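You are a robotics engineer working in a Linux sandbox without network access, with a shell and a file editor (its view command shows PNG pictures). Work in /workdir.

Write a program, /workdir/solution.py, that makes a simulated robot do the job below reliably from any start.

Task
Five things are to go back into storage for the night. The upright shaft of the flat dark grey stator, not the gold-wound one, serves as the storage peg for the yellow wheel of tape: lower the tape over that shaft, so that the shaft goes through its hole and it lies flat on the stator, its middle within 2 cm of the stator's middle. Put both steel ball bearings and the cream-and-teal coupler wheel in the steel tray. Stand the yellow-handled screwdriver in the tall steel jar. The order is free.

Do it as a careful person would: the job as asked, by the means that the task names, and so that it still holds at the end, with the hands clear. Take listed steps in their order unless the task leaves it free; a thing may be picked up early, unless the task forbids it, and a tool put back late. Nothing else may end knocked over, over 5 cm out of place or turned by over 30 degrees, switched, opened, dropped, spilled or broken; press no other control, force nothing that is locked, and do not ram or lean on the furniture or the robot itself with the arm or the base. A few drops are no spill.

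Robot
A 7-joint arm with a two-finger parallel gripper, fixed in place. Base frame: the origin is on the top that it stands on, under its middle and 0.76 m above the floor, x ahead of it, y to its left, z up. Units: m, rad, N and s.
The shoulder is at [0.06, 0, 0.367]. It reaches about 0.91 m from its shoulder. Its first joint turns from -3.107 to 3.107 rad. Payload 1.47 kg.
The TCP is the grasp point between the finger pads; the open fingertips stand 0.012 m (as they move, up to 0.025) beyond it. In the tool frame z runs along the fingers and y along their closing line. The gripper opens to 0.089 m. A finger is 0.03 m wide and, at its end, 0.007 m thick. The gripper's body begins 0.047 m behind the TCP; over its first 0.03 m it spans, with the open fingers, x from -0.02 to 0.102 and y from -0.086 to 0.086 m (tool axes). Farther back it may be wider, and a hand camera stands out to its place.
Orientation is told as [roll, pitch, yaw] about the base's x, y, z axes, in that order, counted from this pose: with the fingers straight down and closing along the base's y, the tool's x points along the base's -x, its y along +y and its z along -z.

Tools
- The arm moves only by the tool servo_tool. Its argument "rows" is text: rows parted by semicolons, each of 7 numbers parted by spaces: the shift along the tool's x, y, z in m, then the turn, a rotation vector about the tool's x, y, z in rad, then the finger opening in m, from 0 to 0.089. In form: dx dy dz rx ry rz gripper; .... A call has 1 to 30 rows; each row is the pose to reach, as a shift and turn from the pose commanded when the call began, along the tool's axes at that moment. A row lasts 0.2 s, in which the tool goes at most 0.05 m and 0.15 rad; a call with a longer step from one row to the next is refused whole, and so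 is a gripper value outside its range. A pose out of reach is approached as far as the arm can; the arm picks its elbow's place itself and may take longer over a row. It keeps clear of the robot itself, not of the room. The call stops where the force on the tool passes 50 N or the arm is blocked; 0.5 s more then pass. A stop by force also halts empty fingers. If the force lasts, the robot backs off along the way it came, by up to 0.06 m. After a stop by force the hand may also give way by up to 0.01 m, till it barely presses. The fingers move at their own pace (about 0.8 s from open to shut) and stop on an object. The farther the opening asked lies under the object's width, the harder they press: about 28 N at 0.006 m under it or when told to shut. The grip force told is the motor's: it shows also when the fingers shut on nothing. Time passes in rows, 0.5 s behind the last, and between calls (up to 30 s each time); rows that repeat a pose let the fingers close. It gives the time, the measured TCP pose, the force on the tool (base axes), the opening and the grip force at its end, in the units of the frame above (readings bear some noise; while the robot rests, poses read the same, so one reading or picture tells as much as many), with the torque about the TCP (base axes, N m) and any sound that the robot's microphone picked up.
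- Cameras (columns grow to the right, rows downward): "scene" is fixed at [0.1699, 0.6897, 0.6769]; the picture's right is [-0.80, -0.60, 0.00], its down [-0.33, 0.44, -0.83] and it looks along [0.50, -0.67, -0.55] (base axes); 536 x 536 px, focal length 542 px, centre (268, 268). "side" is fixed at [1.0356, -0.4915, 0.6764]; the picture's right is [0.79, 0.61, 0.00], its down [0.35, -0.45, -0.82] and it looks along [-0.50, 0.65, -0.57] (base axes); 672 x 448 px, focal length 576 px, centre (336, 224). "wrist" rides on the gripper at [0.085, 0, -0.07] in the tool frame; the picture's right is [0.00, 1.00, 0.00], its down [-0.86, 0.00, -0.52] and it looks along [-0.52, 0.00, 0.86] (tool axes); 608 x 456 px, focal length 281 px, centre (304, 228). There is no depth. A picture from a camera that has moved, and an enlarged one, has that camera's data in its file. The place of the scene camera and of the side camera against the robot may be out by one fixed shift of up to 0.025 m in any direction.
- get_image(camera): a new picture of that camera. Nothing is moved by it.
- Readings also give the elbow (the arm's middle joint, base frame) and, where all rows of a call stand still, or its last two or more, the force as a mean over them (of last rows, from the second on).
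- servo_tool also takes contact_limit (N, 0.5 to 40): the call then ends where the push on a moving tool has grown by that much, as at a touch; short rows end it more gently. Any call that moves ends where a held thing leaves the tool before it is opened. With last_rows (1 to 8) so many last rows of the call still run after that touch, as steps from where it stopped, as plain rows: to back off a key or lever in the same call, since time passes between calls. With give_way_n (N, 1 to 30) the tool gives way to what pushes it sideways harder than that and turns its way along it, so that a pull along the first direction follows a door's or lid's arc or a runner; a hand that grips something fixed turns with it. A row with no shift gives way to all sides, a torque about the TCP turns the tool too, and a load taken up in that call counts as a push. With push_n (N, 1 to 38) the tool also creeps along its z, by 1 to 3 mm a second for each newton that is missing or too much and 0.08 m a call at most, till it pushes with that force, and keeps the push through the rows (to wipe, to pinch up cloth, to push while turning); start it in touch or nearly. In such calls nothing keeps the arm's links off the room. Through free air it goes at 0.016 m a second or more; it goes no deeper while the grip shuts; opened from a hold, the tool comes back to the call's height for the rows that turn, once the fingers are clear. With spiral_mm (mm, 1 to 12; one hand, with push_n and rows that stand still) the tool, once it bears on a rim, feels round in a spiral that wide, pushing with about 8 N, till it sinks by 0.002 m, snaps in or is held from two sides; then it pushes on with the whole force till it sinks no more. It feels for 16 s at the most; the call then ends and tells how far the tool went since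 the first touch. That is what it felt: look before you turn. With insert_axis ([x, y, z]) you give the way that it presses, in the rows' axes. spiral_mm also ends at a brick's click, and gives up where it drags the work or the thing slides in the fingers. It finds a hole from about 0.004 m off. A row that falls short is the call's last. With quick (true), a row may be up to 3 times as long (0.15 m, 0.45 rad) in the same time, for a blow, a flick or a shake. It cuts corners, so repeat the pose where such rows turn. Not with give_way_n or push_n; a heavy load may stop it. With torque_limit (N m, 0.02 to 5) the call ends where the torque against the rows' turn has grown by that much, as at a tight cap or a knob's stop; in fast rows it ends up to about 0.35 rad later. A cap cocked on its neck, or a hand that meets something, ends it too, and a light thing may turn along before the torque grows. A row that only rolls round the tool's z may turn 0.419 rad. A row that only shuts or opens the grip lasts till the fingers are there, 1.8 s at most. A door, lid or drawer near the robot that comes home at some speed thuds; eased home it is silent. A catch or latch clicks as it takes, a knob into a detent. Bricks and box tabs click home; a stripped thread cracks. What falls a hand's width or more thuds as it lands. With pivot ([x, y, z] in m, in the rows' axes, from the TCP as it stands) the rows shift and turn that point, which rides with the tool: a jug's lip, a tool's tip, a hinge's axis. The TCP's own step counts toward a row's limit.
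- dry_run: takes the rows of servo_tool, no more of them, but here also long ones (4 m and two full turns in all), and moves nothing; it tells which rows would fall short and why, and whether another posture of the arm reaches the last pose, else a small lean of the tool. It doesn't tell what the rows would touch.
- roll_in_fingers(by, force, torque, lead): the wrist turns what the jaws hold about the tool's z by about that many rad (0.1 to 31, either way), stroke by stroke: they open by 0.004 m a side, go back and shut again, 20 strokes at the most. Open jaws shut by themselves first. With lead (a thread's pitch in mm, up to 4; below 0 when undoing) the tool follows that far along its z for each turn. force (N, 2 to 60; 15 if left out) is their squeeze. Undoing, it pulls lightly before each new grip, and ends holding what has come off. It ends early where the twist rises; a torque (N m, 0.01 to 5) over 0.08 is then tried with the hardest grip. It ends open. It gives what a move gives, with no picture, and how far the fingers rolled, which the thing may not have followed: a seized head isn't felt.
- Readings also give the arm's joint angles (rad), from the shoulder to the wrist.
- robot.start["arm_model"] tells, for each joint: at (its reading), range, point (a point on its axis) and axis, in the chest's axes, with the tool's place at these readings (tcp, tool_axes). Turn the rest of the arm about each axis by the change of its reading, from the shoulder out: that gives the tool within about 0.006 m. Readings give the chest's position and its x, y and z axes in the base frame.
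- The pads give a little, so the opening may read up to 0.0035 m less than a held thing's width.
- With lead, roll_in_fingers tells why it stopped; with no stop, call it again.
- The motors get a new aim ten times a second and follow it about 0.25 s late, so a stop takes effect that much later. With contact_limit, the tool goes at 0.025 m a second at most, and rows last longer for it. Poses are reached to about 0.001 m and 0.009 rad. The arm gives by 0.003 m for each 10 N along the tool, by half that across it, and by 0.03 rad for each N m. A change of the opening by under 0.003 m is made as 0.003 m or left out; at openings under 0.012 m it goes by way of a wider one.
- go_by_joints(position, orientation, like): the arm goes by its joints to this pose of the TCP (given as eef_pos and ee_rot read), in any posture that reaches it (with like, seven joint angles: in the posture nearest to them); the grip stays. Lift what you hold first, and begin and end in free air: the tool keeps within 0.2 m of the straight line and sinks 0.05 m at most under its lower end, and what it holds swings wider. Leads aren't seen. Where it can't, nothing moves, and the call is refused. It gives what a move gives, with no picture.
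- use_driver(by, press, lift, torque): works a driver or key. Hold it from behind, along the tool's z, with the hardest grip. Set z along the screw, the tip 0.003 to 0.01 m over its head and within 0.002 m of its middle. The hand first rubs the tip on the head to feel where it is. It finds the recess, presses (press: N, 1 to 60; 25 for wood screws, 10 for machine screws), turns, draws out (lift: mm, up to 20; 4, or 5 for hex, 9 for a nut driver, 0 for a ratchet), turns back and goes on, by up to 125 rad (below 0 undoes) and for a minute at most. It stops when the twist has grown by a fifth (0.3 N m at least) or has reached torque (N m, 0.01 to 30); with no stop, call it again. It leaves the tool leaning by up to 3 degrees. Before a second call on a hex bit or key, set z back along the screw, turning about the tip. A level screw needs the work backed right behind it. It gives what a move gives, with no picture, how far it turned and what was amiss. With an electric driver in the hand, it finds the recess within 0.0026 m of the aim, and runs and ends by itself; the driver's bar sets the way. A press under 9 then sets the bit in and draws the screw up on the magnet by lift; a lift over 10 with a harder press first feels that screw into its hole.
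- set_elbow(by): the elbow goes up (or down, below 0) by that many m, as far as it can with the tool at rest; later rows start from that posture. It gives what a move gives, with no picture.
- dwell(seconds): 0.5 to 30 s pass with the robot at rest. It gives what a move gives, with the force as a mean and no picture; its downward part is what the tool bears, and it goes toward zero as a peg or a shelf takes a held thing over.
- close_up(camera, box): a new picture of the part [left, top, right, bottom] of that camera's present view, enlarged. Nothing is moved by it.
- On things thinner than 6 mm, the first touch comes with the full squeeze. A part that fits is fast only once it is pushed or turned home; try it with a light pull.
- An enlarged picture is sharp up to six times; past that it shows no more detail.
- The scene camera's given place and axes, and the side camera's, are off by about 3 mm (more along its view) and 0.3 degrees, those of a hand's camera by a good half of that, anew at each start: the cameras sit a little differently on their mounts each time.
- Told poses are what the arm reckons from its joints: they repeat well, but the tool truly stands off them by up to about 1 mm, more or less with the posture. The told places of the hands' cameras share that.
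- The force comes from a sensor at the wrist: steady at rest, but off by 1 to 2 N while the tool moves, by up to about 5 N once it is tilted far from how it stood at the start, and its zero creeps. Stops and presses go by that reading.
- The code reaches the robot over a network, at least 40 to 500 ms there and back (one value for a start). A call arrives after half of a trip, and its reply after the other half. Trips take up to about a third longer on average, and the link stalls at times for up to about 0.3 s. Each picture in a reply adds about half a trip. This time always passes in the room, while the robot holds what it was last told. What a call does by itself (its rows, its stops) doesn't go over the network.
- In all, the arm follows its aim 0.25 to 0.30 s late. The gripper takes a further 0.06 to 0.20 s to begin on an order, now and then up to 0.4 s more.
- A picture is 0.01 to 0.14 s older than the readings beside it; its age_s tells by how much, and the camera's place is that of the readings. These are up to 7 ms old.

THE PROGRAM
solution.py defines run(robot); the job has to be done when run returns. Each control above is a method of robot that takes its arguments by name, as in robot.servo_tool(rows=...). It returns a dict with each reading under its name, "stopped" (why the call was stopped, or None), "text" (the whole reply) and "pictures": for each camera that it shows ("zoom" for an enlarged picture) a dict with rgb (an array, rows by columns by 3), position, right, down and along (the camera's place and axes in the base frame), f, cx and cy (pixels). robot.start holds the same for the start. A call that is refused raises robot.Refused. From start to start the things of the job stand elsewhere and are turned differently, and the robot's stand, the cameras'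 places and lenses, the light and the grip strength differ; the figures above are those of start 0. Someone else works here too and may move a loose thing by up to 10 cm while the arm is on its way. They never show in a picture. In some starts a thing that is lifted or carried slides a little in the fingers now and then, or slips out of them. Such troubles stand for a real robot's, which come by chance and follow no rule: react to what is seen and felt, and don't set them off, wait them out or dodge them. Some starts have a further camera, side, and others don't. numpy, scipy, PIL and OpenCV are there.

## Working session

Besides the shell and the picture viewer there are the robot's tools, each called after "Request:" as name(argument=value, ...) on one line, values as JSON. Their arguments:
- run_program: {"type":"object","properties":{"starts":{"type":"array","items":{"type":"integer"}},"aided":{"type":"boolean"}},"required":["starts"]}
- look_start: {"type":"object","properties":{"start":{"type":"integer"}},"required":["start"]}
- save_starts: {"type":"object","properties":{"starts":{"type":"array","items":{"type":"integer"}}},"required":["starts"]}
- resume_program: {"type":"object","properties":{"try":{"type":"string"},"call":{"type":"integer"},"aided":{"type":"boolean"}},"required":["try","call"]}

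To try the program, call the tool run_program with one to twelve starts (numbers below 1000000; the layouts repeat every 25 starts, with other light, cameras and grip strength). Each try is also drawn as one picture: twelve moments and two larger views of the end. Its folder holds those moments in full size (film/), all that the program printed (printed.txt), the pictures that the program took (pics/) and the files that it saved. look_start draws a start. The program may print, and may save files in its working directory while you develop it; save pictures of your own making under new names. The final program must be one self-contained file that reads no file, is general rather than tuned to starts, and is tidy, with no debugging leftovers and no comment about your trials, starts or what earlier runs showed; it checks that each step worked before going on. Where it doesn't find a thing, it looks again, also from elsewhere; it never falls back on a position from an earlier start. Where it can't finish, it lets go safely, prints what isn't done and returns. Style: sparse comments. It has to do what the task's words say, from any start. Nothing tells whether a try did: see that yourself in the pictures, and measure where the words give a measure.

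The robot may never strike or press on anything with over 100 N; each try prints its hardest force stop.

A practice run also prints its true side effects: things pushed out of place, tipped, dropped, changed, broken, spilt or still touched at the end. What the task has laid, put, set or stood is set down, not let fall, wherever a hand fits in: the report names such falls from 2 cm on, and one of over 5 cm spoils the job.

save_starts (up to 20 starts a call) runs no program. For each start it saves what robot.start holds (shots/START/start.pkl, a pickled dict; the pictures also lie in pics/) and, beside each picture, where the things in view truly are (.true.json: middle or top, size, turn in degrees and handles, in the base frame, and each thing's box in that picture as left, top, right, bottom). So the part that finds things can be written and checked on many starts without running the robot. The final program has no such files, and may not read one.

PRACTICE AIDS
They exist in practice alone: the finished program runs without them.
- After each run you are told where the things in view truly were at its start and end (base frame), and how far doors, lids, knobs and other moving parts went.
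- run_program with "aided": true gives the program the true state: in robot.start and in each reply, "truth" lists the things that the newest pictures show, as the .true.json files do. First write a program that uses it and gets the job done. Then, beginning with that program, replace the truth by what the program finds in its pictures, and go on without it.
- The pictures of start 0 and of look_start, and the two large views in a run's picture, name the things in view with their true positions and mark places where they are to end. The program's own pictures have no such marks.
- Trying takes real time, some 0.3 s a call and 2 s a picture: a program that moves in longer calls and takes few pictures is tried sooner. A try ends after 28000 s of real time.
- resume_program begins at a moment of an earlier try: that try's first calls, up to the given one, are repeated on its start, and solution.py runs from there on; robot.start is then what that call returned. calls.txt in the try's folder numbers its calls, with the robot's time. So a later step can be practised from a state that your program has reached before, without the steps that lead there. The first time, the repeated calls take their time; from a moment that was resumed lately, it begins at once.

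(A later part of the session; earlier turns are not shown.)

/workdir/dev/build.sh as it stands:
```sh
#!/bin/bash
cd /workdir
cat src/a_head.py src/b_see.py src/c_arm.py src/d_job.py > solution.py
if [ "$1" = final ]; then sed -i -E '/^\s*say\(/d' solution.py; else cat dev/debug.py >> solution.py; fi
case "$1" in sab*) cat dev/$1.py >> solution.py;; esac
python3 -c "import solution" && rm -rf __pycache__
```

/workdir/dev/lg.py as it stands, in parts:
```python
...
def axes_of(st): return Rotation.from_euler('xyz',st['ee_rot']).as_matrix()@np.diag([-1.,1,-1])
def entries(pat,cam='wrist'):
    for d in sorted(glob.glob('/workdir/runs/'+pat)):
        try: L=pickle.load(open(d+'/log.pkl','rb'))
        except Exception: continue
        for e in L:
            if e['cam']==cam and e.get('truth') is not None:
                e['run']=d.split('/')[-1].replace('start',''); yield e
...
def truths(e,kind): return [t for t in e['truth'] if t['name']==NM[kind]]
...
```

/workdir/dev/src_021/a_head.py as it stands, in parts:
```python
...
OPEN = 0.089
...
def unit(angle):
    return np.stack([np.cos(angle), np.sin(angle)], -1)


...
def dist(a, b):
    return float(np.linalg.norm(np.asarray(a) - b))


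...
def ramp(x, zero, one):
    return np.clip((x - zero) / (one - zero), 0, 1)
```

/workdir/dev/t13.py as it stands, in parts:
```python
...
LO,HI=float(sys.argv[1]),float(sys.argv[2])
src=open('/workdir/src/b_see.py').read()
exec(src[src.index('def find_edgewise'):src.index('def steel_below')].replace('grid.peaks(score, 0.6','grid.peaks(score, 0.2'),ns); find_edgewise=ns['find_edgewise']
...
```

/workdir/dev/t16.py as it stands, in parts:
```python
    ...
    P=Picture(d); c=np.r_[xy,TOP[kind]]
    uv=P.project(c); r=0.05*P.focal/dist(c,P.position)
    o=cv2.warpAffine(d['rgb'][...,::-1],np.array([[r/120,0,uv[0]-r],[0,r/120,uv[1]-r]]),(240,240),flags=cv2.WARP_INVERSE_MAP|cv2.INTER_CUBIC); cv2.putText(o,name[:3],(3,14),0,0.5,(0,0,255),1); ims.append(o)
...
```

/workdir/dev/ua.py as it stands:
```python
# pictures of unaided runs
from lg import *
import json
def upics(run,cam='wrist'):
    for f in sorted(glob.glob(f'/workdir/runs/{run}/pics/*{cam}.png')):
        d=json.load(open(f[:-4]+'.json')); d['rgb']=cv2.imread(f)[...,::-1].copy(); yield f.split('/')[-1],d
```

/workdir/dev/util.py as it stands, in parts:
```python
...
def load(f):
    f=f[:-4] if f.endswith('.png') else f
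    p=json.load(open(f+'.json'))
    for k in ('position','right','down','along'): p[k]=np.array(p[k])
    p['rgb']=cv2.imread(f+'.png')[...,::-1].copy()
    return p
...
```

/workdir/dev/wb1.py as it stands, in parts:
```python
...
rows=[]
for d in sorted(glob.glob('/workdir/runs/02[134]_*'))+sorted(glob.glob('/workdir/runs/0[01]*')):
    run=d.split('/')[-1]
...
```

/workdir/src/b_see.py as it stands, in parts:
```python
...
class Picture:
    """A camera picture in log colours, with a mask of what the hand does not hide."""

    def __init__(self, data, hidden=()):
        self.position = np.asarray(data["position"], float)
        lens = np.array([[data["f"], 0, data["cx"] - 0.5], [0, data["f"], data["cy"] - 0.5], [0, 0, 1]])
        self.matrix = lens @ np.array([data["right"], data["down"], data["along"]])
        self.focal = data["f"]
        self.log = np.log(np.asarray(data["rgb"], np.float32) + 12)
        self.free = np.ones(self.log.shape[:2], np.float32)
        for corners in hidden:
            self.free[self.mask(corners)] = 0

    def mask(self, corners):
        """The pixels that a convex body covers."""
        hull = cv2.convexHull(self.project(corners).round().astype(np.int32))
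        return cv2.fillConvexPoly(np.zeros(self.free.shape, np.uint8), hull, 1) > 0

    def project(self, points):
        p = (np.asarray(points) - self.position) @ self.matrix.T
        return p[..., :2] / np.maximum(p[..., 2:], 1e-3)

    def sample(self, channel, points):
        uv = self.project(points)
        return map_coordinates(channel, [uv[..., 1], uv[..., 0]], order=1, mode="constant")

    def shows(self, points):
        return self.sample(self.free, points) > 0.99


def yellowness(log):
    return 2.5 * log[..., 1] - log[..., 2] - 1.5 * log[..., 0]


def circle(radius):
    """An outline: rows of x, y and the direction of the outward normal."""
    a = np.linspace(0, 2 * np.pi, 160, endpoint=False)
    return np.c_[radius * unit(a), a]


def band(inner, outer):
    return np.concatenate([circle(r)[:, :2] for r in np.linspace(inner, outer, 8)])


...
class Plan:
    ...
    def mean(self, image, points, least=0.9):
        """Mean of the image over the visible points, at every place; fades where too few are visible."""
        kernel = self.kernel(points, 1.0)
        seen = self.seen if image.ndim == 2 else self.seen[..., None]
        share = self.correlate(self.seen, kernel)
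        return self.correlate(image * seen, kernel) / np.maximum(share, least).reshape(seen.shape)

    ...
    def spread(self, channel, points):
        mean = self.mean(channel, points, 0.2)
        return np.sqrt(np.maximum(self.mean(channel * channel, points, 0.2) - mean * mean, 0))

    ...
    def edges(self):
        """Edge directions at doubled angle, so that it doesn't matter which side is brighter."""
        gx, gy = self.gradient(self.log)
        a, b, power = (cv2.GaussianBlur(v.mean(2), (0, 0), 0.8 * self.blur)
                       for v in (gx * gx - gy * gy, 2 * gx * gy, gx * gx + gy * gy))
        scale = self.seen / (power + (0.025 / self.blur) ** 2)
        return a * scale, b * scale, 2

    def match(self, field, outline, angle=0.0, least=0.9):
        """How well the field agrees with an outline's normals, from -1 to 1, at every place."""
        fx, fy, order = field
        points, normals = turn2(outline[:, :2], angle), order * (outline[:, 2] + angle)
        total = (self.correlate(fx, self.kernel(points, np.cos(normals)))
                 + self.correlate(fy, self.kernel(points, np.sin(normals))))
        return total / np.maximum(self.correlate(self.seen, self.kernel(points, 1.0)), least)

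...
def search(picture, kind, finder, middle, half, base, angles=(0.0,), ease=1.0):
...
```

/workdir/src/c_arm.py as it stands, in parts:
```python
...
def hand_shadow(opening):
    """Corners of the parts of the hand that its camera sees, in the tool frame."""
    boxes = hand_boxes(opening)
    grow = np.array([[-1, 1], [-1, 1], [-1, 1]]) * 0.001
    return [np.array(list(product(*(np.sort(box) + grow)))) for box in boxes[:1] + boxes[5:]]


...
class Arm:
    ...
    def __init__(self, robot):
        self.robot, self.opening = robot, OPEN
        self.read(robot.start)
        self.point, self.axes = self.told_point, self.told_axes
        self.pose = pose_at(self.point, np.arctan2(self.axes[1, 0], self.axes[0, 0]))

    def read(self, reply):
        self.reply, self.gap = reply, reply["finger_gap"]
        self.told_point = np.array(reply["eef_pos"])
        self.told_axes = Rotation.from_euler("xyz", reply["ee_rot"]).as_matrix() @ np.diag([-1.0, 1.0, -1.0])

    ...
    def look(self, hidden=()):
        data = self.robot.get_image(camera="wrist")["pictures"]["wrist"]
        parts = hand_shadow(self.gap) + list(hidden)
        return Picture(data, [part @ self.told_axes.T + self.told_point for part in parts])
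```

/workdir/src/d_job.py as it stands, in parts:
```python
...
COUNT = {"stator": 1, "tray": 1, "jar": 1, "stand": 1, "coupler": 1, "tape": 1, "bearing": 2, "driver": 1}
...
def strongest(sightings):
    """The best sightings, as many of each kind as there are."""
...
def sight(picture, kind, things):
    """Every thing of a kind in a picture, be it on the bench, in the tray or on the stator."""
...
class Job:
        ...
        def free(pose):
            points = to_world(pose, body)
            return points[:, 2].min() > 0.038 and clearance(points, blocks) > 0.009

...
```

View /workdir/v/a.png

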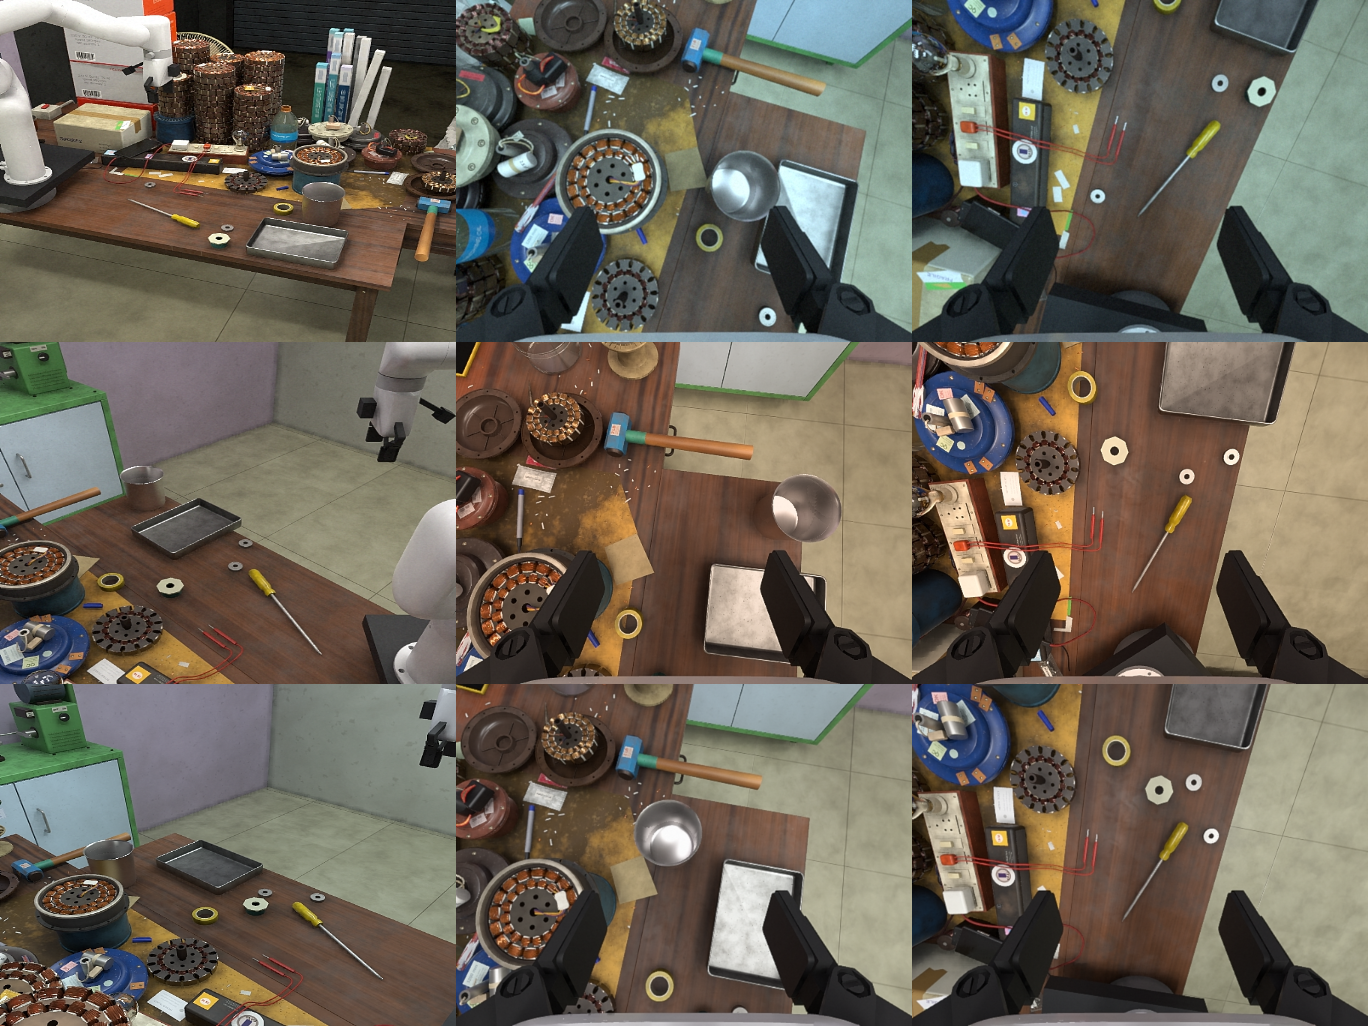

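```bash
cd /workdir/dev; cat > wb2.py <<'E'
from ua import *
import os
CAM=np.array([[0,1,0],[-0.857,0,-0.515],[-0.515,0,0.857]])
def tool_of(p):
    A=np.array([p['right'],p['down'],p['along']]).T@CAM
    return A,np.array(p['position'])-A@[0.085,0,-0.07]
def score_c(plan,_):
    slopes = plan.slopes(plan.log[..., 1])
    rim = np.maximum(plan.match(slopes, circle(0.0253)), 1.15 * plan.match(plan.edges(), circle(0.0253)))
    plain = ramp(plan.spread(plan.log[..., 1], band(0.012, 0.021)), 0.22, 0.12)
    yield np.minimum(rim, -plan.match(slopes, circle(0.0087))) * plain
rows=[]
c=lambda a:np.array([a[...,0]-a[...,1],a[...,1]-a[...,2]]).T
for d in sorted(glob.glob('/workdir/runs/02[134]_*'))+sorted(glob.glob('/workdir/runs/0[01]*'))[::-1]:
    run=d.split('/')[-1]
    st=run.split('start')[1]
    if any(r['st']==st for r in rows): continue
    P=list(upics(run))
    if len(P)<8: continue
    fing=[];mean=[];med=[];coup=[];bear=[]
    for name,p in P[:5]:
        A,tcp=tool_of(p)
        pic=Picture(p,[h@A.T+tcp for h in hand_shadow(0.089)])
        m=cv2.erode(Picture(p,[h@A.T+tcp for h in hand_shadow(0.089)[1:]]).free.__eq__(0).astype(np.uint8),np.ones((15,15),np.uint8))>0
        px=p['rgb'][m].astype(float); lum=px.sum(1); px=px[(lum>np.percentile(lum,10))&(lum<np.percentile(lum,60))]
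        fing.append(px.mean(0))
        if name[:3]=='000': continue
        mean.append(pic.log[pic.free>0].mean(0)); med.append(np.median(c(pic.log[pic.free>0]),0))
        for t in search(pic,'coupler',(score_c,0.0015,0.03,0.9),pic.position,0.4,0.0)[:1]:
            pts=np.c_[t.xy+band(0.012,0.021),np.full(1280,t.top)]
            coup.append([pic.sample(pic.log[...,k],pts).mean() for k in range(3)])
    if not coup: print(st,'none'); continue
    r=dict(st=st,fing=np.array(fing),mean=c(np.array(mean)),med=np.array(med),coup=c(np.array(coup)),clum=np.exp(np.array(coup)[:,1])-12)
    rows.append(r)
    f=c(np.log(r['fing']))
    print('%6s fing %s ±%s lum %4.1f| mean %s med %s | coup %s ±%s %3d'%(st,f.mean(0).round(3),f.std(0).round(3),r['fing'][:,1].mean(),r['mean'].mean(0).round(3),r['med'].mean(0).round(3),np.median(r['coup'],0).round(3),r['coup'].std(0).round(3),r['clum'].mean()),flush=True)
pickle.dump(rows,open('wb2.pkl','wb'))
E
time python3 wb2.py > wb2.txt; python3 - <<'E'
import pickle,numpy as np
R=pickle.load(open('/workdir/dev/wb2.pkl','rb'))
c=lambda a:np.array([a[...,0]-a[...,1],a[...,1]-a[...,2]]).T
Y=np.array([np.median(r['coup'],0) for r in R]); print(len(R),'coupler mean',Y.mean(0),'sd',Y.std(0),'range',Y.min(0),Y.max(0))
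for nm,X in dict(fing=np.array([c(np.log(r['fing'])).mean(0) for r in R]),fing0=np.array([c(np.log(r['fing']))[0] for r in R]),fing12=np.array([c(np.log(r['fing']+12)).mean(0) for r in R]),mean=np.array([r['mean'].mean(0) for r in R]),med=np.array([r['med'].mean(0) for r in R])).items():
    print(nm,'mean',X.mean(0).round(3),'sd',X.std(0).round(3),'resid',(Y-X).std(0).round(3),'max',np.abs(Y-X-(Y-X).mean(0)).max(0).round(3),'slope',[round(np.polyfit(X[:,k],Y[:,k],1)[0],2) for k in (0,1)])
E
grep -E "^ *(9084|8083|3|13|52|6081|1076) " wb2.txt
```

```text
79 coupler mean [0.013621   0.14427462] sd [0.03311149 0.02759885] range [-0.16493678  0.03796577] [0.12683868 0.20213175]
fing mean [0.081 0.08 ] sd [0.05  0.036] resid [0.019 0.018] max [0.088 0.076] slope [np.float64(0.65), np.float64(0.68)]
fing0 mean [0.081 0.107] sd [0.057 0.041] resid [0.033 0.024] max [0.107 0.089] slope [np.float64(0.5), np.float64(0.56)]
fing12 mean [0.059 0.056] sd [0.036 0.024] resid [0.008 0.014] max [0.041 0.09 ] slope [np.float64(0.91), np.float64(0.98)]
mean mean [0.129 0.171] sd [0.034 0.025] resid [0.007 0.013] max [0.037 0.087] slope [np.float64(0.94), np.float64(0.97)]
med mean [0.107 0.168] sd [0.037 0.024] resid [0.015 0.012] max [0.046 0.085] slope [np.float64(0.81), np.float64(1.02)]
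    52 fing [0.156 0.131] ±[0.011 0.015] lum 31.7| mean [0.19  0.219] med [0.188 0.202] | coup [0.062 0.18 ] ±[0.003 0.004] 214
  1076 fing [0.098 0.103] ±[0.007 0.016] lum 30.0| mean [0.144 0.181] med [0.119 0.185] | coup [0.032 0.162] ±[0.001 0.   ] 203
  6081 fing [0.06  0.035] ±[0.011 0.02 ] lum 29.6| mean [0.118 0.142] med [0.088 0.142] | coup [0.007 0.121] ±[0.001 0.003] 196
  8083 fing [0.205 0.17 ] ±[0.009 0.037] lum 26.0| mean [0.216 0.222] med [0.212 0.219] | coup [0.099 0.193] ±[0.002 0.004] 193
  9084 fing [-0.185 -0.057] ±[0.012 0.01 ] lum 33.0| mean [-0.046  0.08 ] med [-0.055  0.074] | coup [-0.165  0.055] ±[0.    0.002] 227
    13 fing [0.181 0.137] ±[0.022 0.019] lum 29.3| mean [0.197 0.214] med [0.185 0.209] | coup [0.074 0.185] ±[0. 0.] 220
     3 fing [0.244 0.172] ±[0.011 0.015] lum 26.2| mean [0.239 0.224] med [0.223 0.223] | coup [0.127 0.202] ±[0. 0.] 189
real	2m20.338s
user	2m5.304s
sys	0m5.142s
```

Request:
save_starts(starts=[31020,31021,31022,31023,31024,31025,31026,31027,31028,31029,31030,31031,31032,31033,31034,31035,31036,31037,31038,31039])

```text
shots/31020: start.pkl, pics/000_scene.true.json, pics/000_wrist.true.json, pics/000_side.true.json
shots/31021: start.pkl, pics/000_scene.true.json, pics/000_wrist.true.json, pics/000_side.true.json
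shots/31022: start.pkl, pics/000_scene.true.json, pics/000_wrist.true.json, pics/000_side.true.json
shots/31023: start.pkl, pics/000_scene.true.json, pics/000_wrist.true.json, pics/000_side.true.json
shots/31024: start.pkl, pics/000_scene.true.json, pics/000_wrist.true.json, pics/000_side.true.json
shots/31025: start.pkl, pics/000_scene.true.json, pics/000_wrist.true.json, pics/000_side.true.json
shots/31026: start.pkl, pics/000_scene.true.json, pics/000_wrist.true.json, pics/000_side.true.json
shots/31027: start.pkl, pics/000_scene.true.json, pics/000_wrist.true.json, pics/000_side.true.json
shots/31028: start.pkl, pics/000_scene.true.json, pics/000_wrist.true.json, pics/000_side.true.json
shots/31029: start.pkl, pics/000_scene.true.json, pics/000_wrist.true.json, pics/000_side.true.json
shots/31030: start.pkl, pics/000_scene.true.json, pics/000_wrist.true.json, pics/000_side.true.json
shots/31031: start.pkl, pics/000_scene.true.json, pics/000_wrist.true.json, pics/000_side.true.json
shots/31032: start.pkl, pics/000_scene.true.json, pics/000_wrist.true.json, pics/000_side.true.json
shots/31033: start.pkl, pics/000_scene.true.json, pics/000_wrist.true.json, pics/000_side.true.json
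shots/31034: start.pkl, pics/000_scene.true.json, pics/000_wrist.true.json, pics/000_side.true.json
shots/31035: start.pkl, pics/000_scene.true.json, pics/000_wrist.true.json, pics/000_side.true.json
shots/31036: start.pkl, pics/000_scene.true.json, pics/000_wrist.true.json, pics/000_side.true.json
shots/31037: start.pkl, pics/000_scene.true.json, pics/000_wrist.true.json, pics/000_side.true.json
shots/31038: start.pkl, pics/000_scene.true.json, pics/000_wrist.true.json, pics/000_side.true.json
shots/31039: start.pkl, pics/000_scene.true.json, pics/000_wrist.true.json, pics/000_side.true.json
```

Request:
save_starts(starts=[452040,452041,452042,452043,452044,452045,452046,452047,452048,452049,452050,452051,452052,452053,452054,452055,452056,452057,452058,452059])

```text
shots/452040: start.pkl, pics/000_scene.true.json, pics/000_wrist.true.json, pics/000_side.true.json
shots/452041: start.pkl, pics/000_scene.true.json, pics/000_wrist.true.json, pics/000_side.true.json
shots/452042: start.pkl, pics/000_scene.true.json, pics/000_wrist.true.json, pics/000_side.true.json
shots/452043: start.pkl, pics/000_scene.true.json, pics/000_wrist.true.json, pics/000_side.true.json
shots/452044: start.pkl, pics/000_scene.true.json, pics/000_wrist.true.json, pics/000_side.true.json
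shots/452045: start.pkl, pics/000_scene.true.json, pics/000_wrist.true.json, pics/000_side.true.json
shots/452046: start.pkl, pics/000_scene.true.json, pics/000_wrist.true.json, pics/000_side.true.json
shots/452047: start.pkl, pics/000_scene.true.json, pics/000_wrist.true.json, pics/000_side.true.json
shots/452048: start.pkl, pics/000_scene.true.json, pics/000_wrist.true.json, pics/000_side.true.json
shots/452049: start.pkl, pics/000_scene.true.json, pics/000_wrist.true.json, pics/000_side.true.json
shots/452050: start.pkl, pics/000_scene.true.json, pics/000_wrist.true.json, pics/000_side.true.json
shots/452051: start.pkl, pics/000_scene.true.json, pics/000_wrist.true.json, pics/000_side.true.json
shots/452052: start.pkl, pics/000_scene.true.json, pics/000_wrist.true.json, pics/000_side.true.json
shots/452053: start.pkl, pics/000_scene.true.json, pics/000_wrist.true.json, pics/000_side.true.json
shots/452054: start.pkl, pics/000_scene.true.json, pics/000_wrist.true.json, pics/000_side.true.json
shots/452055: start.pkl, pics/000_scene.true.json, pics/000_wrist.true.json, pics/000_side.true.json
shots/452056: start.pkl, pics/000_scene.true.json, pics/000_wrist.true.json, pics/000_side.true.json
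shots/452057: start.pkl, pics/000_scene.true.json, pics/000_wrist.true.json, pics/000_side.true.json
shots/452058: start.pkl, pics/000_scene.true.json, pics/000_wrist.true.json, pics/000_side.true.json
shots/452059: start.pkl, pics/000_scene.true.json, pics/000_wrist.true.json, pics/000_side.true.json
```

Request:
save_starts(starts=[773060,773061,773062,773063,773064,773065,773066,773067,773068,773069,773070,773071,773072,773073,773074,773075,773076,773077,773078,773079])

```text
shots/773060: start.pkl, pics/000_scene.true.json, pics/000_wrist.true.json, pics/000_side.true.json
shots/773061: start.pkl, pics/000_scene.true.json, pics/000_wrist.true.json, pics/000_side.true.json
shots/773062: start.pkl, pics/000_scene.true.json, pics/000_wrist.true.json, pics/000_side.true.json
shots/773063: start.pkl, pics/000_scene.true.json, pics/000_wrist.true.json, pics/000_side.true.json
shots/773064: start.pkl, pics/000_scene.true.json, pics/000_wrist.true.json, pics/000_side.true.json
shots/773065: start.pkl, pics/000_scene.true.json, pics/000_wrist.true.json, pics/000_side.true.json
shots/773066: start.pkl, pics/000_scene.true.json, pics/000_wrist.true.json, pics/000_side.true.json
shots/773067: start.pkl, pics/000_scene.true.json, pics/000_wrist.true.json, pics/000_side.true.json
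shots/773068: start.pkl, pics/000_scene.true.json, pics/000_wrist.true.json, pics/000_side.true.json
shots/773069: start.pkl, pics/000_scene.true.json, pics/000_wrist.true.json, pics/000_side.true.json
shots/773070: start.pkl, pics/000_scene.true.json, pics/000_wrist.true.json, pics/000_side.true.json
shots/773071: start.pkl, pics/000_scene.true.json, pics/000_wrist.true.json, pics/000_side.true.json
shots/773072: start.pkl, pics/000_scene.true.json, pics/000_wrist.true.json, pics/000_side.true.json
shots/773073: start.pkl, pics/000_scene.true.json, pics/000_wrist.true.json, pics/000_side.true.json
shots/773074: start.pkl, pics/000_scene.true.json, pics/000_wrist.true.json, pics/000_side.true.json
shots/773075: start.pkl, pics/000_scene.true.json, pics/000_wrist.true.json, pics/000_side.true.json
shots/773076: start.pkl, pics/000_scene.true.json, pics/000_wrist.true.json, pics/000_side.true.json
shots/773077: start.pkl, pics/000_scene.true.json, pics/000_wrist.true.json, pics/000_side.true.json
shots/773078: start.pkl, pics/000_scene.true.json, pics/000_wrist.true.json, pics/000_side.true.json
shots/773079: start.pkl, pics/000_scene.true.json, pics/000_wrist.true.json, pics/000_side.true.json
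```

Request:
save_starts(starts=[904080,904081,904082,904083,904084,904085,904086,904087,904088,904089,904090,904091,904092,904093,904094,904095,904096,904097,904098,904099])

```text
shots/904080: start.pkl, pics/000_scene.true.json, pics/000_wrist.true.json, pics/000_side.true.json
shots/904081: start.pkl, pics/000_scene.true.json, pics/000_wrist.true.json, pics/000_side.true.json
shots/904082: start.pkl, pics/000_scene.true.json, pics/000_wrist.true.json, pics/000_side.true.json
shots/904083: start.pkl, pics/000_scene.true.json, pics/000_wrist.true.json, pics/000_side.true.json
shots/904084: start.pkl, pics/000_scene.true.json, pics/000_wrist.true.json, pics/000_side.true.json
shots/904085: start.pkl, pics/000_scene.true.json, pics/000_wrist.true.json, pics/000_side.true.json
shots/904086: start.pkl, pics/000_scene.true.json, pics/000_wrist.true.json, pics/000_side.true.json
shots/904087: start.pkl, pics/000_scene.true.json, pics/000_wrist.true.json, pics/000_side.true.json
shots/904088: start.pkl, pics/000_scene.true.json, pics/000_wrist.true.json, pics/000_side.true.json
shots/904089: start.pkl, pics/000_scene.true.json, pics/000_wrist.true.json, pics/000_side.true.json
shots/904090: start.pkl, pics/000_scene.true.json, pics/000_wrist.true.json, pics/000_side.true.json
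shots/904091: start.pkl, pics/000_scene.true.json, pics/000_wrist.true.json, pics/000_side.true.json
shots/904092: start.pkl, pics/000_scene.true.json, pics/000_wrist.true.json, pics/000_side.true.json
shots/904093: start.pkl, pics/000_scene.true.json, pics/000_wrist.true.json, pics/000_side.true.json
shots/904094: start.pkl, pics/000_scene.true.json, pics/000_wrist.true.json, pics/000_side.true.json
shots/904095: start.pkl, pics/000_scene.true.json, pics/000_wrist.true.json, pics/000_side.true.json
shots/904096: start.pkl, pics/000_scene.true.json, pics/000_wrist.true.json, pics/000_side.true.json
shots/904097: start.pkl, pics/000_scene.true.json, pics/000_wrist.true.json, pics/000_side.true.json
shots/904098: start.pkl, pics/000_scene.true.json, pics/000_wrist.true.json, pics/000_side.true.json
shots/904099: start.pkl, pics/000_scene.true.json, pics/000_wrist.true.json, pics/000_side.true.json
```

```bash
cd /workdir/dev; cat > wb3.py <<'E'
from lg import *
import os
R=[]
for d in sorted(glob.glob('/workdir/shots/*'),key=lambda s:int(s.split('/')[-1])):
    S=pickle.load(open(d+'/start.pkl','rb')); A=axes_of(S); p=S['pictures']['wrist']
    pic=Picture(p,[h@A.T+S['eef_pos'] for h in hand_shadow(S['finger_gap'])])
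    px=pic.log[pic.free==0]; px=px[px.sum(1)<np.median(px.sum(1))].mean(0)
    g=np.asarray(p['rgb'],np.float32).mean(2)
    hp=g-cv2.GaussianBlur(g,(0,0),1.5)
    sd=np.sqrt(cv2.blur(hp*hp,(9,9)))
    noise=np.percentile(sd,10)
    a=np.abs(cv2.GaussianBlur(g,(0,0),0.6)-cv2.GaussianBlur(g,(0,0),1.2)); b=np.abs(cv2.GaussianBlur(g,(0,0),2)-cv2.GaussianBlur(g,(0,0),4))
    sharp=np.percentile(a,99.5)/np.percentile(b,99.5)
    R.append((int(d.split('/')[-1]),px[0]-px[1],px[1]-px[2],np.exp(px[1])-12,g.mean(),noise,sharp,p['f'],(g>250).mean(),len(S['pictures'])))
R=np.array(R); np.save('wb3.npy',R); print(len(R))
for k,nm in enumerate('rg gb fingerlum lum noise sharp f sat ncam'.split(),1):
    o=np.argsort(R[:,k]); print('%9s med %.3f sd %.3f'%(nm,np.median(R[:,k]),R[:,k].std()),'| low',['%d:%.3f'%(R[i,0],R[i,k]) for i in o[:4]],'| high',['%d:%.3f'%(R[i,0],R[i,k]) for i in o[::-1][:4]])
E
python3 wb3.py
```

```text
140
       rg med 0.053 sd 0.040 | low ['9084:-0.124', '904088:-0.106', '31039:-0.014', '773063:-0.008'] | high ['452045:0.168', '3:0.161', '13:0.150', '31038:0.128']
       gb med 0.070 sd 0.026 | low ['9084:-0.029', '773070:0.013', '904088:0.017', '904093:0.026'] | high ['23:0.135', '3:0.130', '452045:0.129', '31038:0.126']
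fingerlum med 22.564 sd 3.569 | low ['773064:16.354', '452049:16.963', '31030:16.968', '33:17.466'] | high ['12:47.727', '773062:31.796', '773078:30.813', '20007:30.339']
      lum med 101.052 sd 10.456 | low ['773064:73.766', '904080:75.955', '773072:76.404', '452050:79.665'] | high ['12:127.131', '20007:125.175', '904094:123.488', '20004:122.545']
    noise med 1.247 sd 0.411 | low ['904088:0.581', '452058:0.591', '31024:0.602', '773069:0.619'] | high ['452048:2.282', '20011:2.203', '773066:2.180', '904091:2.065']
    sharp med 0.761 sd 0.175 | low ['37:0.457', '20006:0.460', '36:0.467', '904093:0.474'] | high ['20013:1.209', '452049:1.189', '904092:1.149', '452040:1.142']
        f med 281.200 sd 0.000 | low ['0:281.200', '1:281.200', '2:281.200', '3:281.200'] | high ['904099:281.200', '904098:281.200', '904097:281.200', '904096:281.200']
      sat med 0.000 sd 0.007 | low ['7:0.000', '5:0.000', '13:0.000', '15:0.000'] | high ['12:0.069', '773078:0.022', '773073:0.015', '773076:0.014']
     ncam med 3.000 sd 0.000 | low ['0:3.000', '1:3.000', '2:3.000', '3:3.000'] | high ['904099:3.000', '904098:3.000', '904097:3.000', '904096:3.000']
```

```bash
cd /workdir; python3 - <<'E'
import cv2,numpy as np
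def g(s):
    im=cv2.resize(cv2.imread(f'shots/{s}/pics/000_wrist.png'),(456,342),interpolation=cv2.INTER_AREA); cv2.putText(im,str(s),(5,20),0,0.7,(0,0,255),2); return im
S=[904088,452045,12,773064,452048,20006,773078,20013,904093]
cv2.imwrite('v/a.png',np.vstack([np.hstack([g(s) for s in S[i:i+3]]) for i in (0,3,6)]))
E
```

```text
(no output)
```

View /workdir/v/a.png

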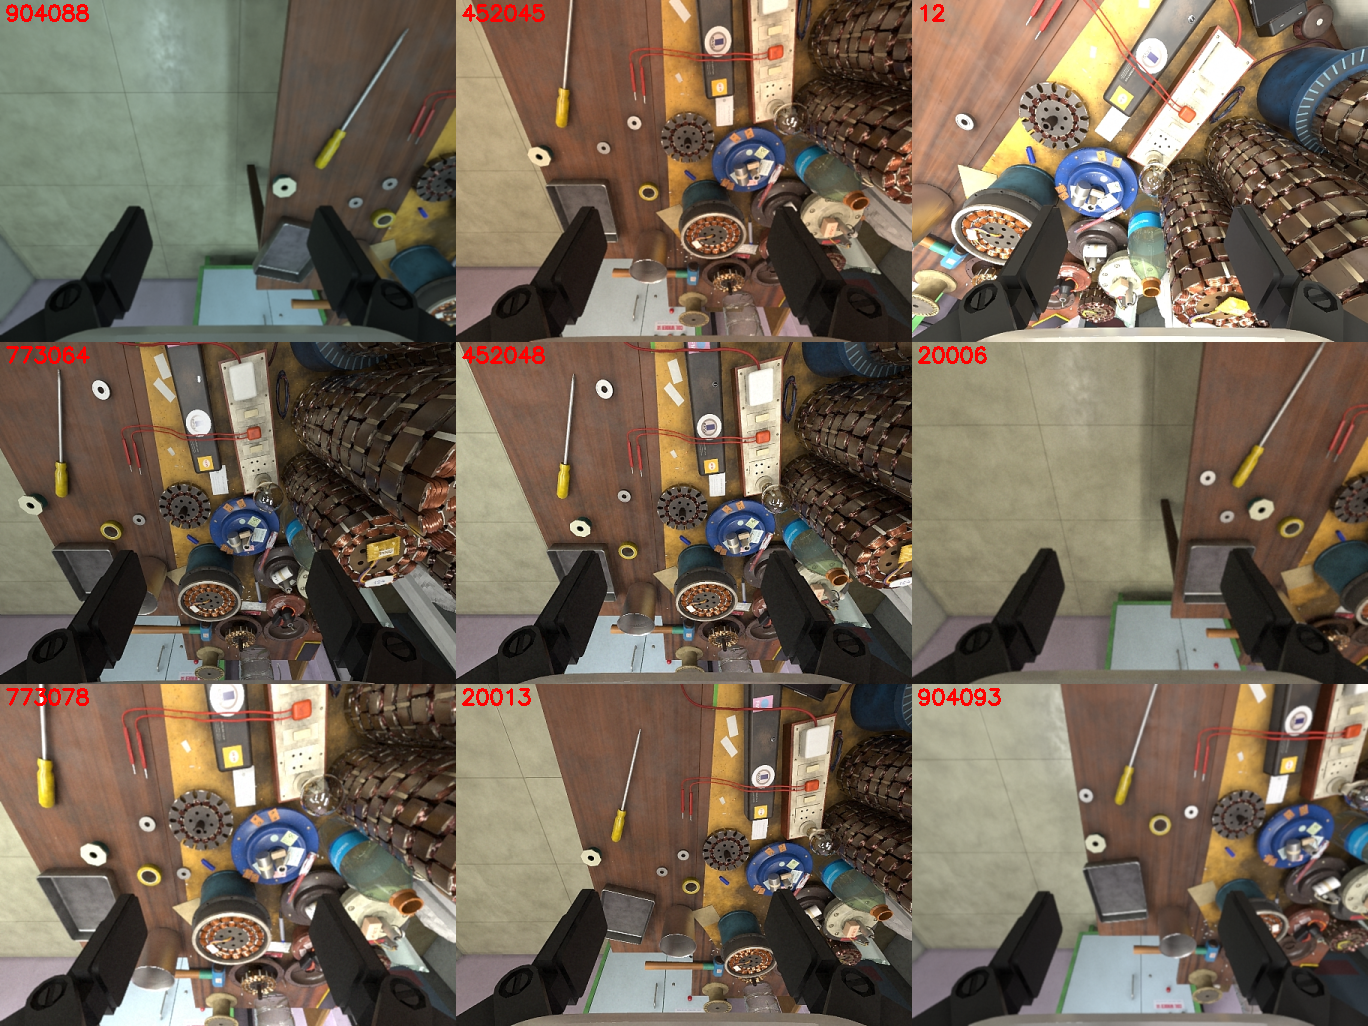

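```bash
cd /workdir; python3 - <<'E'
import re
p='src/b_see.py'; s=open(p).read()
s=s.replace('''    """A camera picture in log colours, with a mask of what the hand does not hide."""

    def __init__(self, data, hidden=()):''','''    """A camera picture in log colours less the camera's cast, with a mask of what the hand does not hide."""

    def __init__(self, data, hidden=(), cast=0.0):''')
s=s.replace('''        self.log = np.log(np.asarray(data["rgb"], np.float32) + 12)
''','''        rgb = np.asarray(data["rgb"], np.float32)
        self.log = np.log(rgb + 12) - cast * ramp(rgb.min(2, keepdims=True), 255, 205)
''')
s=s.replace('''def yellowness(log):''','''def colour_cast(picture):
    """How far the black fingers, the darker half of the hand, are off their tint in neutral light."""
    hand = picture.log[picture.free == 0]
    tint = hand[hand.sum(1) <= np.median(hand.sum(1))].mean(0)
    return tint - tint[1] - np.float32([0.06, 0.0, -0.05])


def yellowness(log):''')
open(p,'w').write(s)
p='src/c_arm.py'; s=open(p).read()
s=s.replace('''        self.robot, self.opening = robot, OPEN
''','''        self.robot, self.opening, self.cast = robot, OPEN, None
''')
s=s.replace('''        parts = hand_shadow(self.gap) + list(hidden)
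        return Picture(data, [part @ self.told_axes.T + self.told_point for part in parts])
''','''        parts = [part @ self.told_axes.T + self.told_point for part in hand_shadow(self.gap) + list(hidden)]
        if self.cast is None:
            self.cast = colour_cast(Picture(data, parts))
        return Picture(data, parts, self.cast)
''')
open(p,'w').write(s)
E
cd dev; cat > wb4.py <<'E'
from ua import *
CAM=np.array([[0,1,0],[-0.857,0,-0.515],[-0.515,0,0.857]])
def tool_of(p):
    A=np.array([p['right'],p['down'],p['along']]).T@CAM
    return A,np.array(p['position'])-A@[0.085,0,-0.07]
R={r['st']:r for r in pickle.load(open('wb2.pkl','rb'))}; out=[];done=set()
for d in sorted(glob.glob('/workdir/runs/02[134]_*'))+sorted(glob.glob('/workdir/runs/0[01]*'))[::-1]:
    run=d.split('/')[-1]; st=run.split('start')[1]
    if st in done or st not in R: continue
    it=upics(run); P=[]
    for x in it:
        P.append(x)
        if len(P)==8: break
    if len(P)<8: continue
    done.add(st)
    p=P[1][1]; A,tcp=tool_of(p); c=colour_cast(Picture(p,[h@A.T+tcp for h in hand_shadow(0.089)]))
    out.append((int(st),c[0],-c[2],*np.median(R[st]['coup'],0)))
o=np.array(out); print(len(o),c.dtype,'cast median',np.median(o[:,1:3],0),'sd',o[:,1:3].std(0))
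res=o[:,3:]-o[:,1:3]; print('balanced coupler',res.mean(0),res.std(0),res.min(0),res.max(0))
for i in np.argsort(-np.abs(res-res.mean(0)).max(1))[:6]: print(o[i].round(3))
E
python3 wb4.py
```

```text
79 float32 cast median [0.00222344 0.01204414] sd [0.03761439 0.02619576]
balanced coupler [0.01022153 0.13227207] [0.00930089 0.01695214] [-0.02733106  0.01780205] [0.03188688 0.15125017]
[12.     0.027  0.02  -0.     0.038]
[7.10e+01 2.20e-02 2.60e-02 0.00e+00 1.12e-01]
[ 5.40e+01 -9.00e-03  1.10e-02  2.00e-03  1.02e-01]
[1.2087e+04 5.7000e-02 5.7000e-02 4.4000e-02 1.7000e-01]
[ 9.084e+03 -1.970e-01 -8.500e-02 -1.650e-01  5.500e-02]
[ 5.50e+01 -1.10e-02 -7.00e-03  0.00e+00  1.05e-01]
```

```bash
cd /workdir/dev; cat > wb5.py <<'E'
from lg import *
import itertools
cv2.setNumThreads(1)
dice=np.random.default_rng(1)
def gain(g): return lambda im: im*np.float32(g)
COND=dict(plain=lambda im:im, cold=gain([0.78,1,1.13]), warm=gain([1.2,1,0.84]), green=gain([0.87,1,0.87]), pink=gain([1.13,1,1.13]),
  dark=lambda im: im*0.5+dice.normal(0,2,im.shape), bright=gain([1.6,1.6,1.6]), blur=lambda im: cv2.GaussianBlur(im,(0,0),1.2), noise=lambda im: im+dice.normal(0,7,im.shape))
def pic(e,f,cast=0.0):
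    p=dict(e['pic']); p['rgb']=np.clip(f(cv2.imdecode(p['rgb'],1).astype(np.float32)),0,255).round(); st=e['state']; A=axes_of(st)
    return Picture(p,[h@A.T+st['eef_pos'] for h in hand_shadow(st['finger_gap'])],cast)
if __name__=='__main__':
  for cond in sys.argv[1:]:
    f=COND[cond]; low={k:[] for k in COUNT}; wrong=[]
    for run,E in itertools.groupby(entries('021_*'),key=lambda e:e['run']):
        E=list(E)[:4]; cast=colour_cast(pic(E[0],f)); P=[pic(e,f,cast) for e in E[1:]]
        seen=[]
        for kind in COUNT: seen+=[t for v in P for t in sight(v,kind,strongest(seen))]
        found=strongest(seen)
        for kind in COUNT:
            T=[np.array(t['centre'][:2]) for e in E for t in truths(e,kind)]
            F=[t for t in found if t.kind==kind]
            low[kind].append(min([t.score for t in F]) if len(F)==COUNT[kind] else 0)
            for t in F:
                xy=t.xy+(0.089*unit(t.angle) if kind=='driver' else 0)
                if T and min(dist(xy,c) for c in T)>0.015: wrong.append((run,kind,xy.round(3),round(t.score,2)))
    print(cond,' '.join('%s %.2f/%d'%(k,min([v for v in low[k] if v] or [0]),low[k].count(0)) for k in COUNT),'wrong',wrong,flush=True)
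E
(python3 wb5.py plain cold warm green pink > wb5a.txt 2>&1 &); timeout 570 python3 wb5.py dark bright blur noise > wb5b.txt 2>&1; cat wb5a.txt wb5b.txt
```

```text
plain stator 0.98/0 tray 1.00/0 jar 0.80/0 stand 0.99/0 coupler 0.98/0 tape 0.98/0 bearing 0.98/0 driver 0.96/0 wrong []
cold stator 0.98/0 tray 1.00/0 jar 0.80/0 stand 0.99/0 coupler 0.98/0 tape 0.98/0 bearing 0.98/0 driver 0.96/0 wrong []
warm stator 0.98/0 tray 0.99/0 jar 0.80/0 stand 0.99/0 coupler 0.98/0 tape 0.98/0 bearing 0.94/0 driver 0.96/0 wrong []
dark stator 0.97/0 tray 0.99/0 jar 0.78/0 stand 0.99/0 coupler 0.98/0 tape 0.97/0 bearing 0.98/0 driver 0.95/0 wrong []
bright stator 0.97/0 tray 0.99/0 jar 0.91/1 stand 0.97/0 coupler 0.73/0 tape 0.96/0 bearing 0.96/0 driver 0.96/0 wrong []
blur stator 1.03/0 tray 0.99/0 jar 0.78/0 stand 0.99/0 coupler 0.97/0 tape 0.96/0 bearing 0.96/0 driver 0.95/0 wrong []
```

```bash
cd /workdir/dev; (python3 wb5.py noise > wb5c.txt 2>&1 &) ; sleep 330; cat wb5a.txt wb5c.txt; cd ..; dev/build.sh final; diff dev/final_024.py solution.py
```

```text
plain stator 0.98/0 tray 1.00/0 jar 0.80/0 stand 0.99/0 coupler 0.98/0 tape 0.98/0 bearing 0.98/0 driver 0.96/0 wrong []
cold stator 0.98/0 tray 1.00/0 jar 0.80/0 stand 0.99/0 coupler 0.98/0 tape 0.98/0 bearing 0.98/0 driver 0.96/0 wrong []
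warm stator 0.98/0 tray 0.99/0 jar 0.80/0 stand 0.99/0 coupler 0.98/0 tape 0.98/0 bearing 0.94/0 driver 0.96/0 wrong []
green stator 0.98/0 tray 0.99/0 jar 0.80/0 stand 0.99/0 coupler 0.98/0 tape 0.98/0 bearing 0.98/0 driver 0.96/0 wrong []
noise stator 0.96/0 tray 0.99/0 jar 0.79/0 stand 0.99/0 coupler 0.98/0 tape 0.98/0 bearing 0.98/0 driver 0.94/0 wrong []
85c85
<     """A camera picture in log colours, with a mask of what the hand does not hide."""
---
>     """A camera picture in log colours less the camera's cast, with a mask of what the hand does not hide."""
87c87
<     def __init__(self, data, hidden=()):
---
>     def __init__(self, data, hidden=(), cast=0.0):
92c92,93
<         self.log = np.log(np.asarray(data["rgb"], np.float32) + 12)
---
>         rgb = np.asarray(data["rgb"], np.float32)
>         self.log = np.log(rgb + 12) - cast * ramp(rgb.min(2, keepdims=True), 255, 205)
113a115,121
> def colour_cast(picture):
>     """How far the black fingers, the darker half of the hand, are off their tint in neutral light."""
>     hand = picture.log[picture.free == 0]
>     tint = hand[hand.sum(1) <= np.median(hand.sum(1))].mean(0)
>     return tint - tint[1] - np.float32([0.06, 0.0, -0.05])
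> 
> 
567c575
<         self.robot, self.opening = robot, OPEN
---
>         self.robot, self.opening, self.cast = robot, OPEN, None
652,653c660,663
<         parts = hand_shadow(self.gap) + list(hidden)
<         return Picture(data, [part @ self.told_axes.T + self.told_point for part in parts])
---
>         parts = [part @ self.told_axes.T + self.told_point for part in hand_shadow(self.gap) + list(hidden)]
>         if self.cast is None:
>             self.cast = colour_cast(Picture(data, parts))
>         return Picture(data, parts, self.cast)
```

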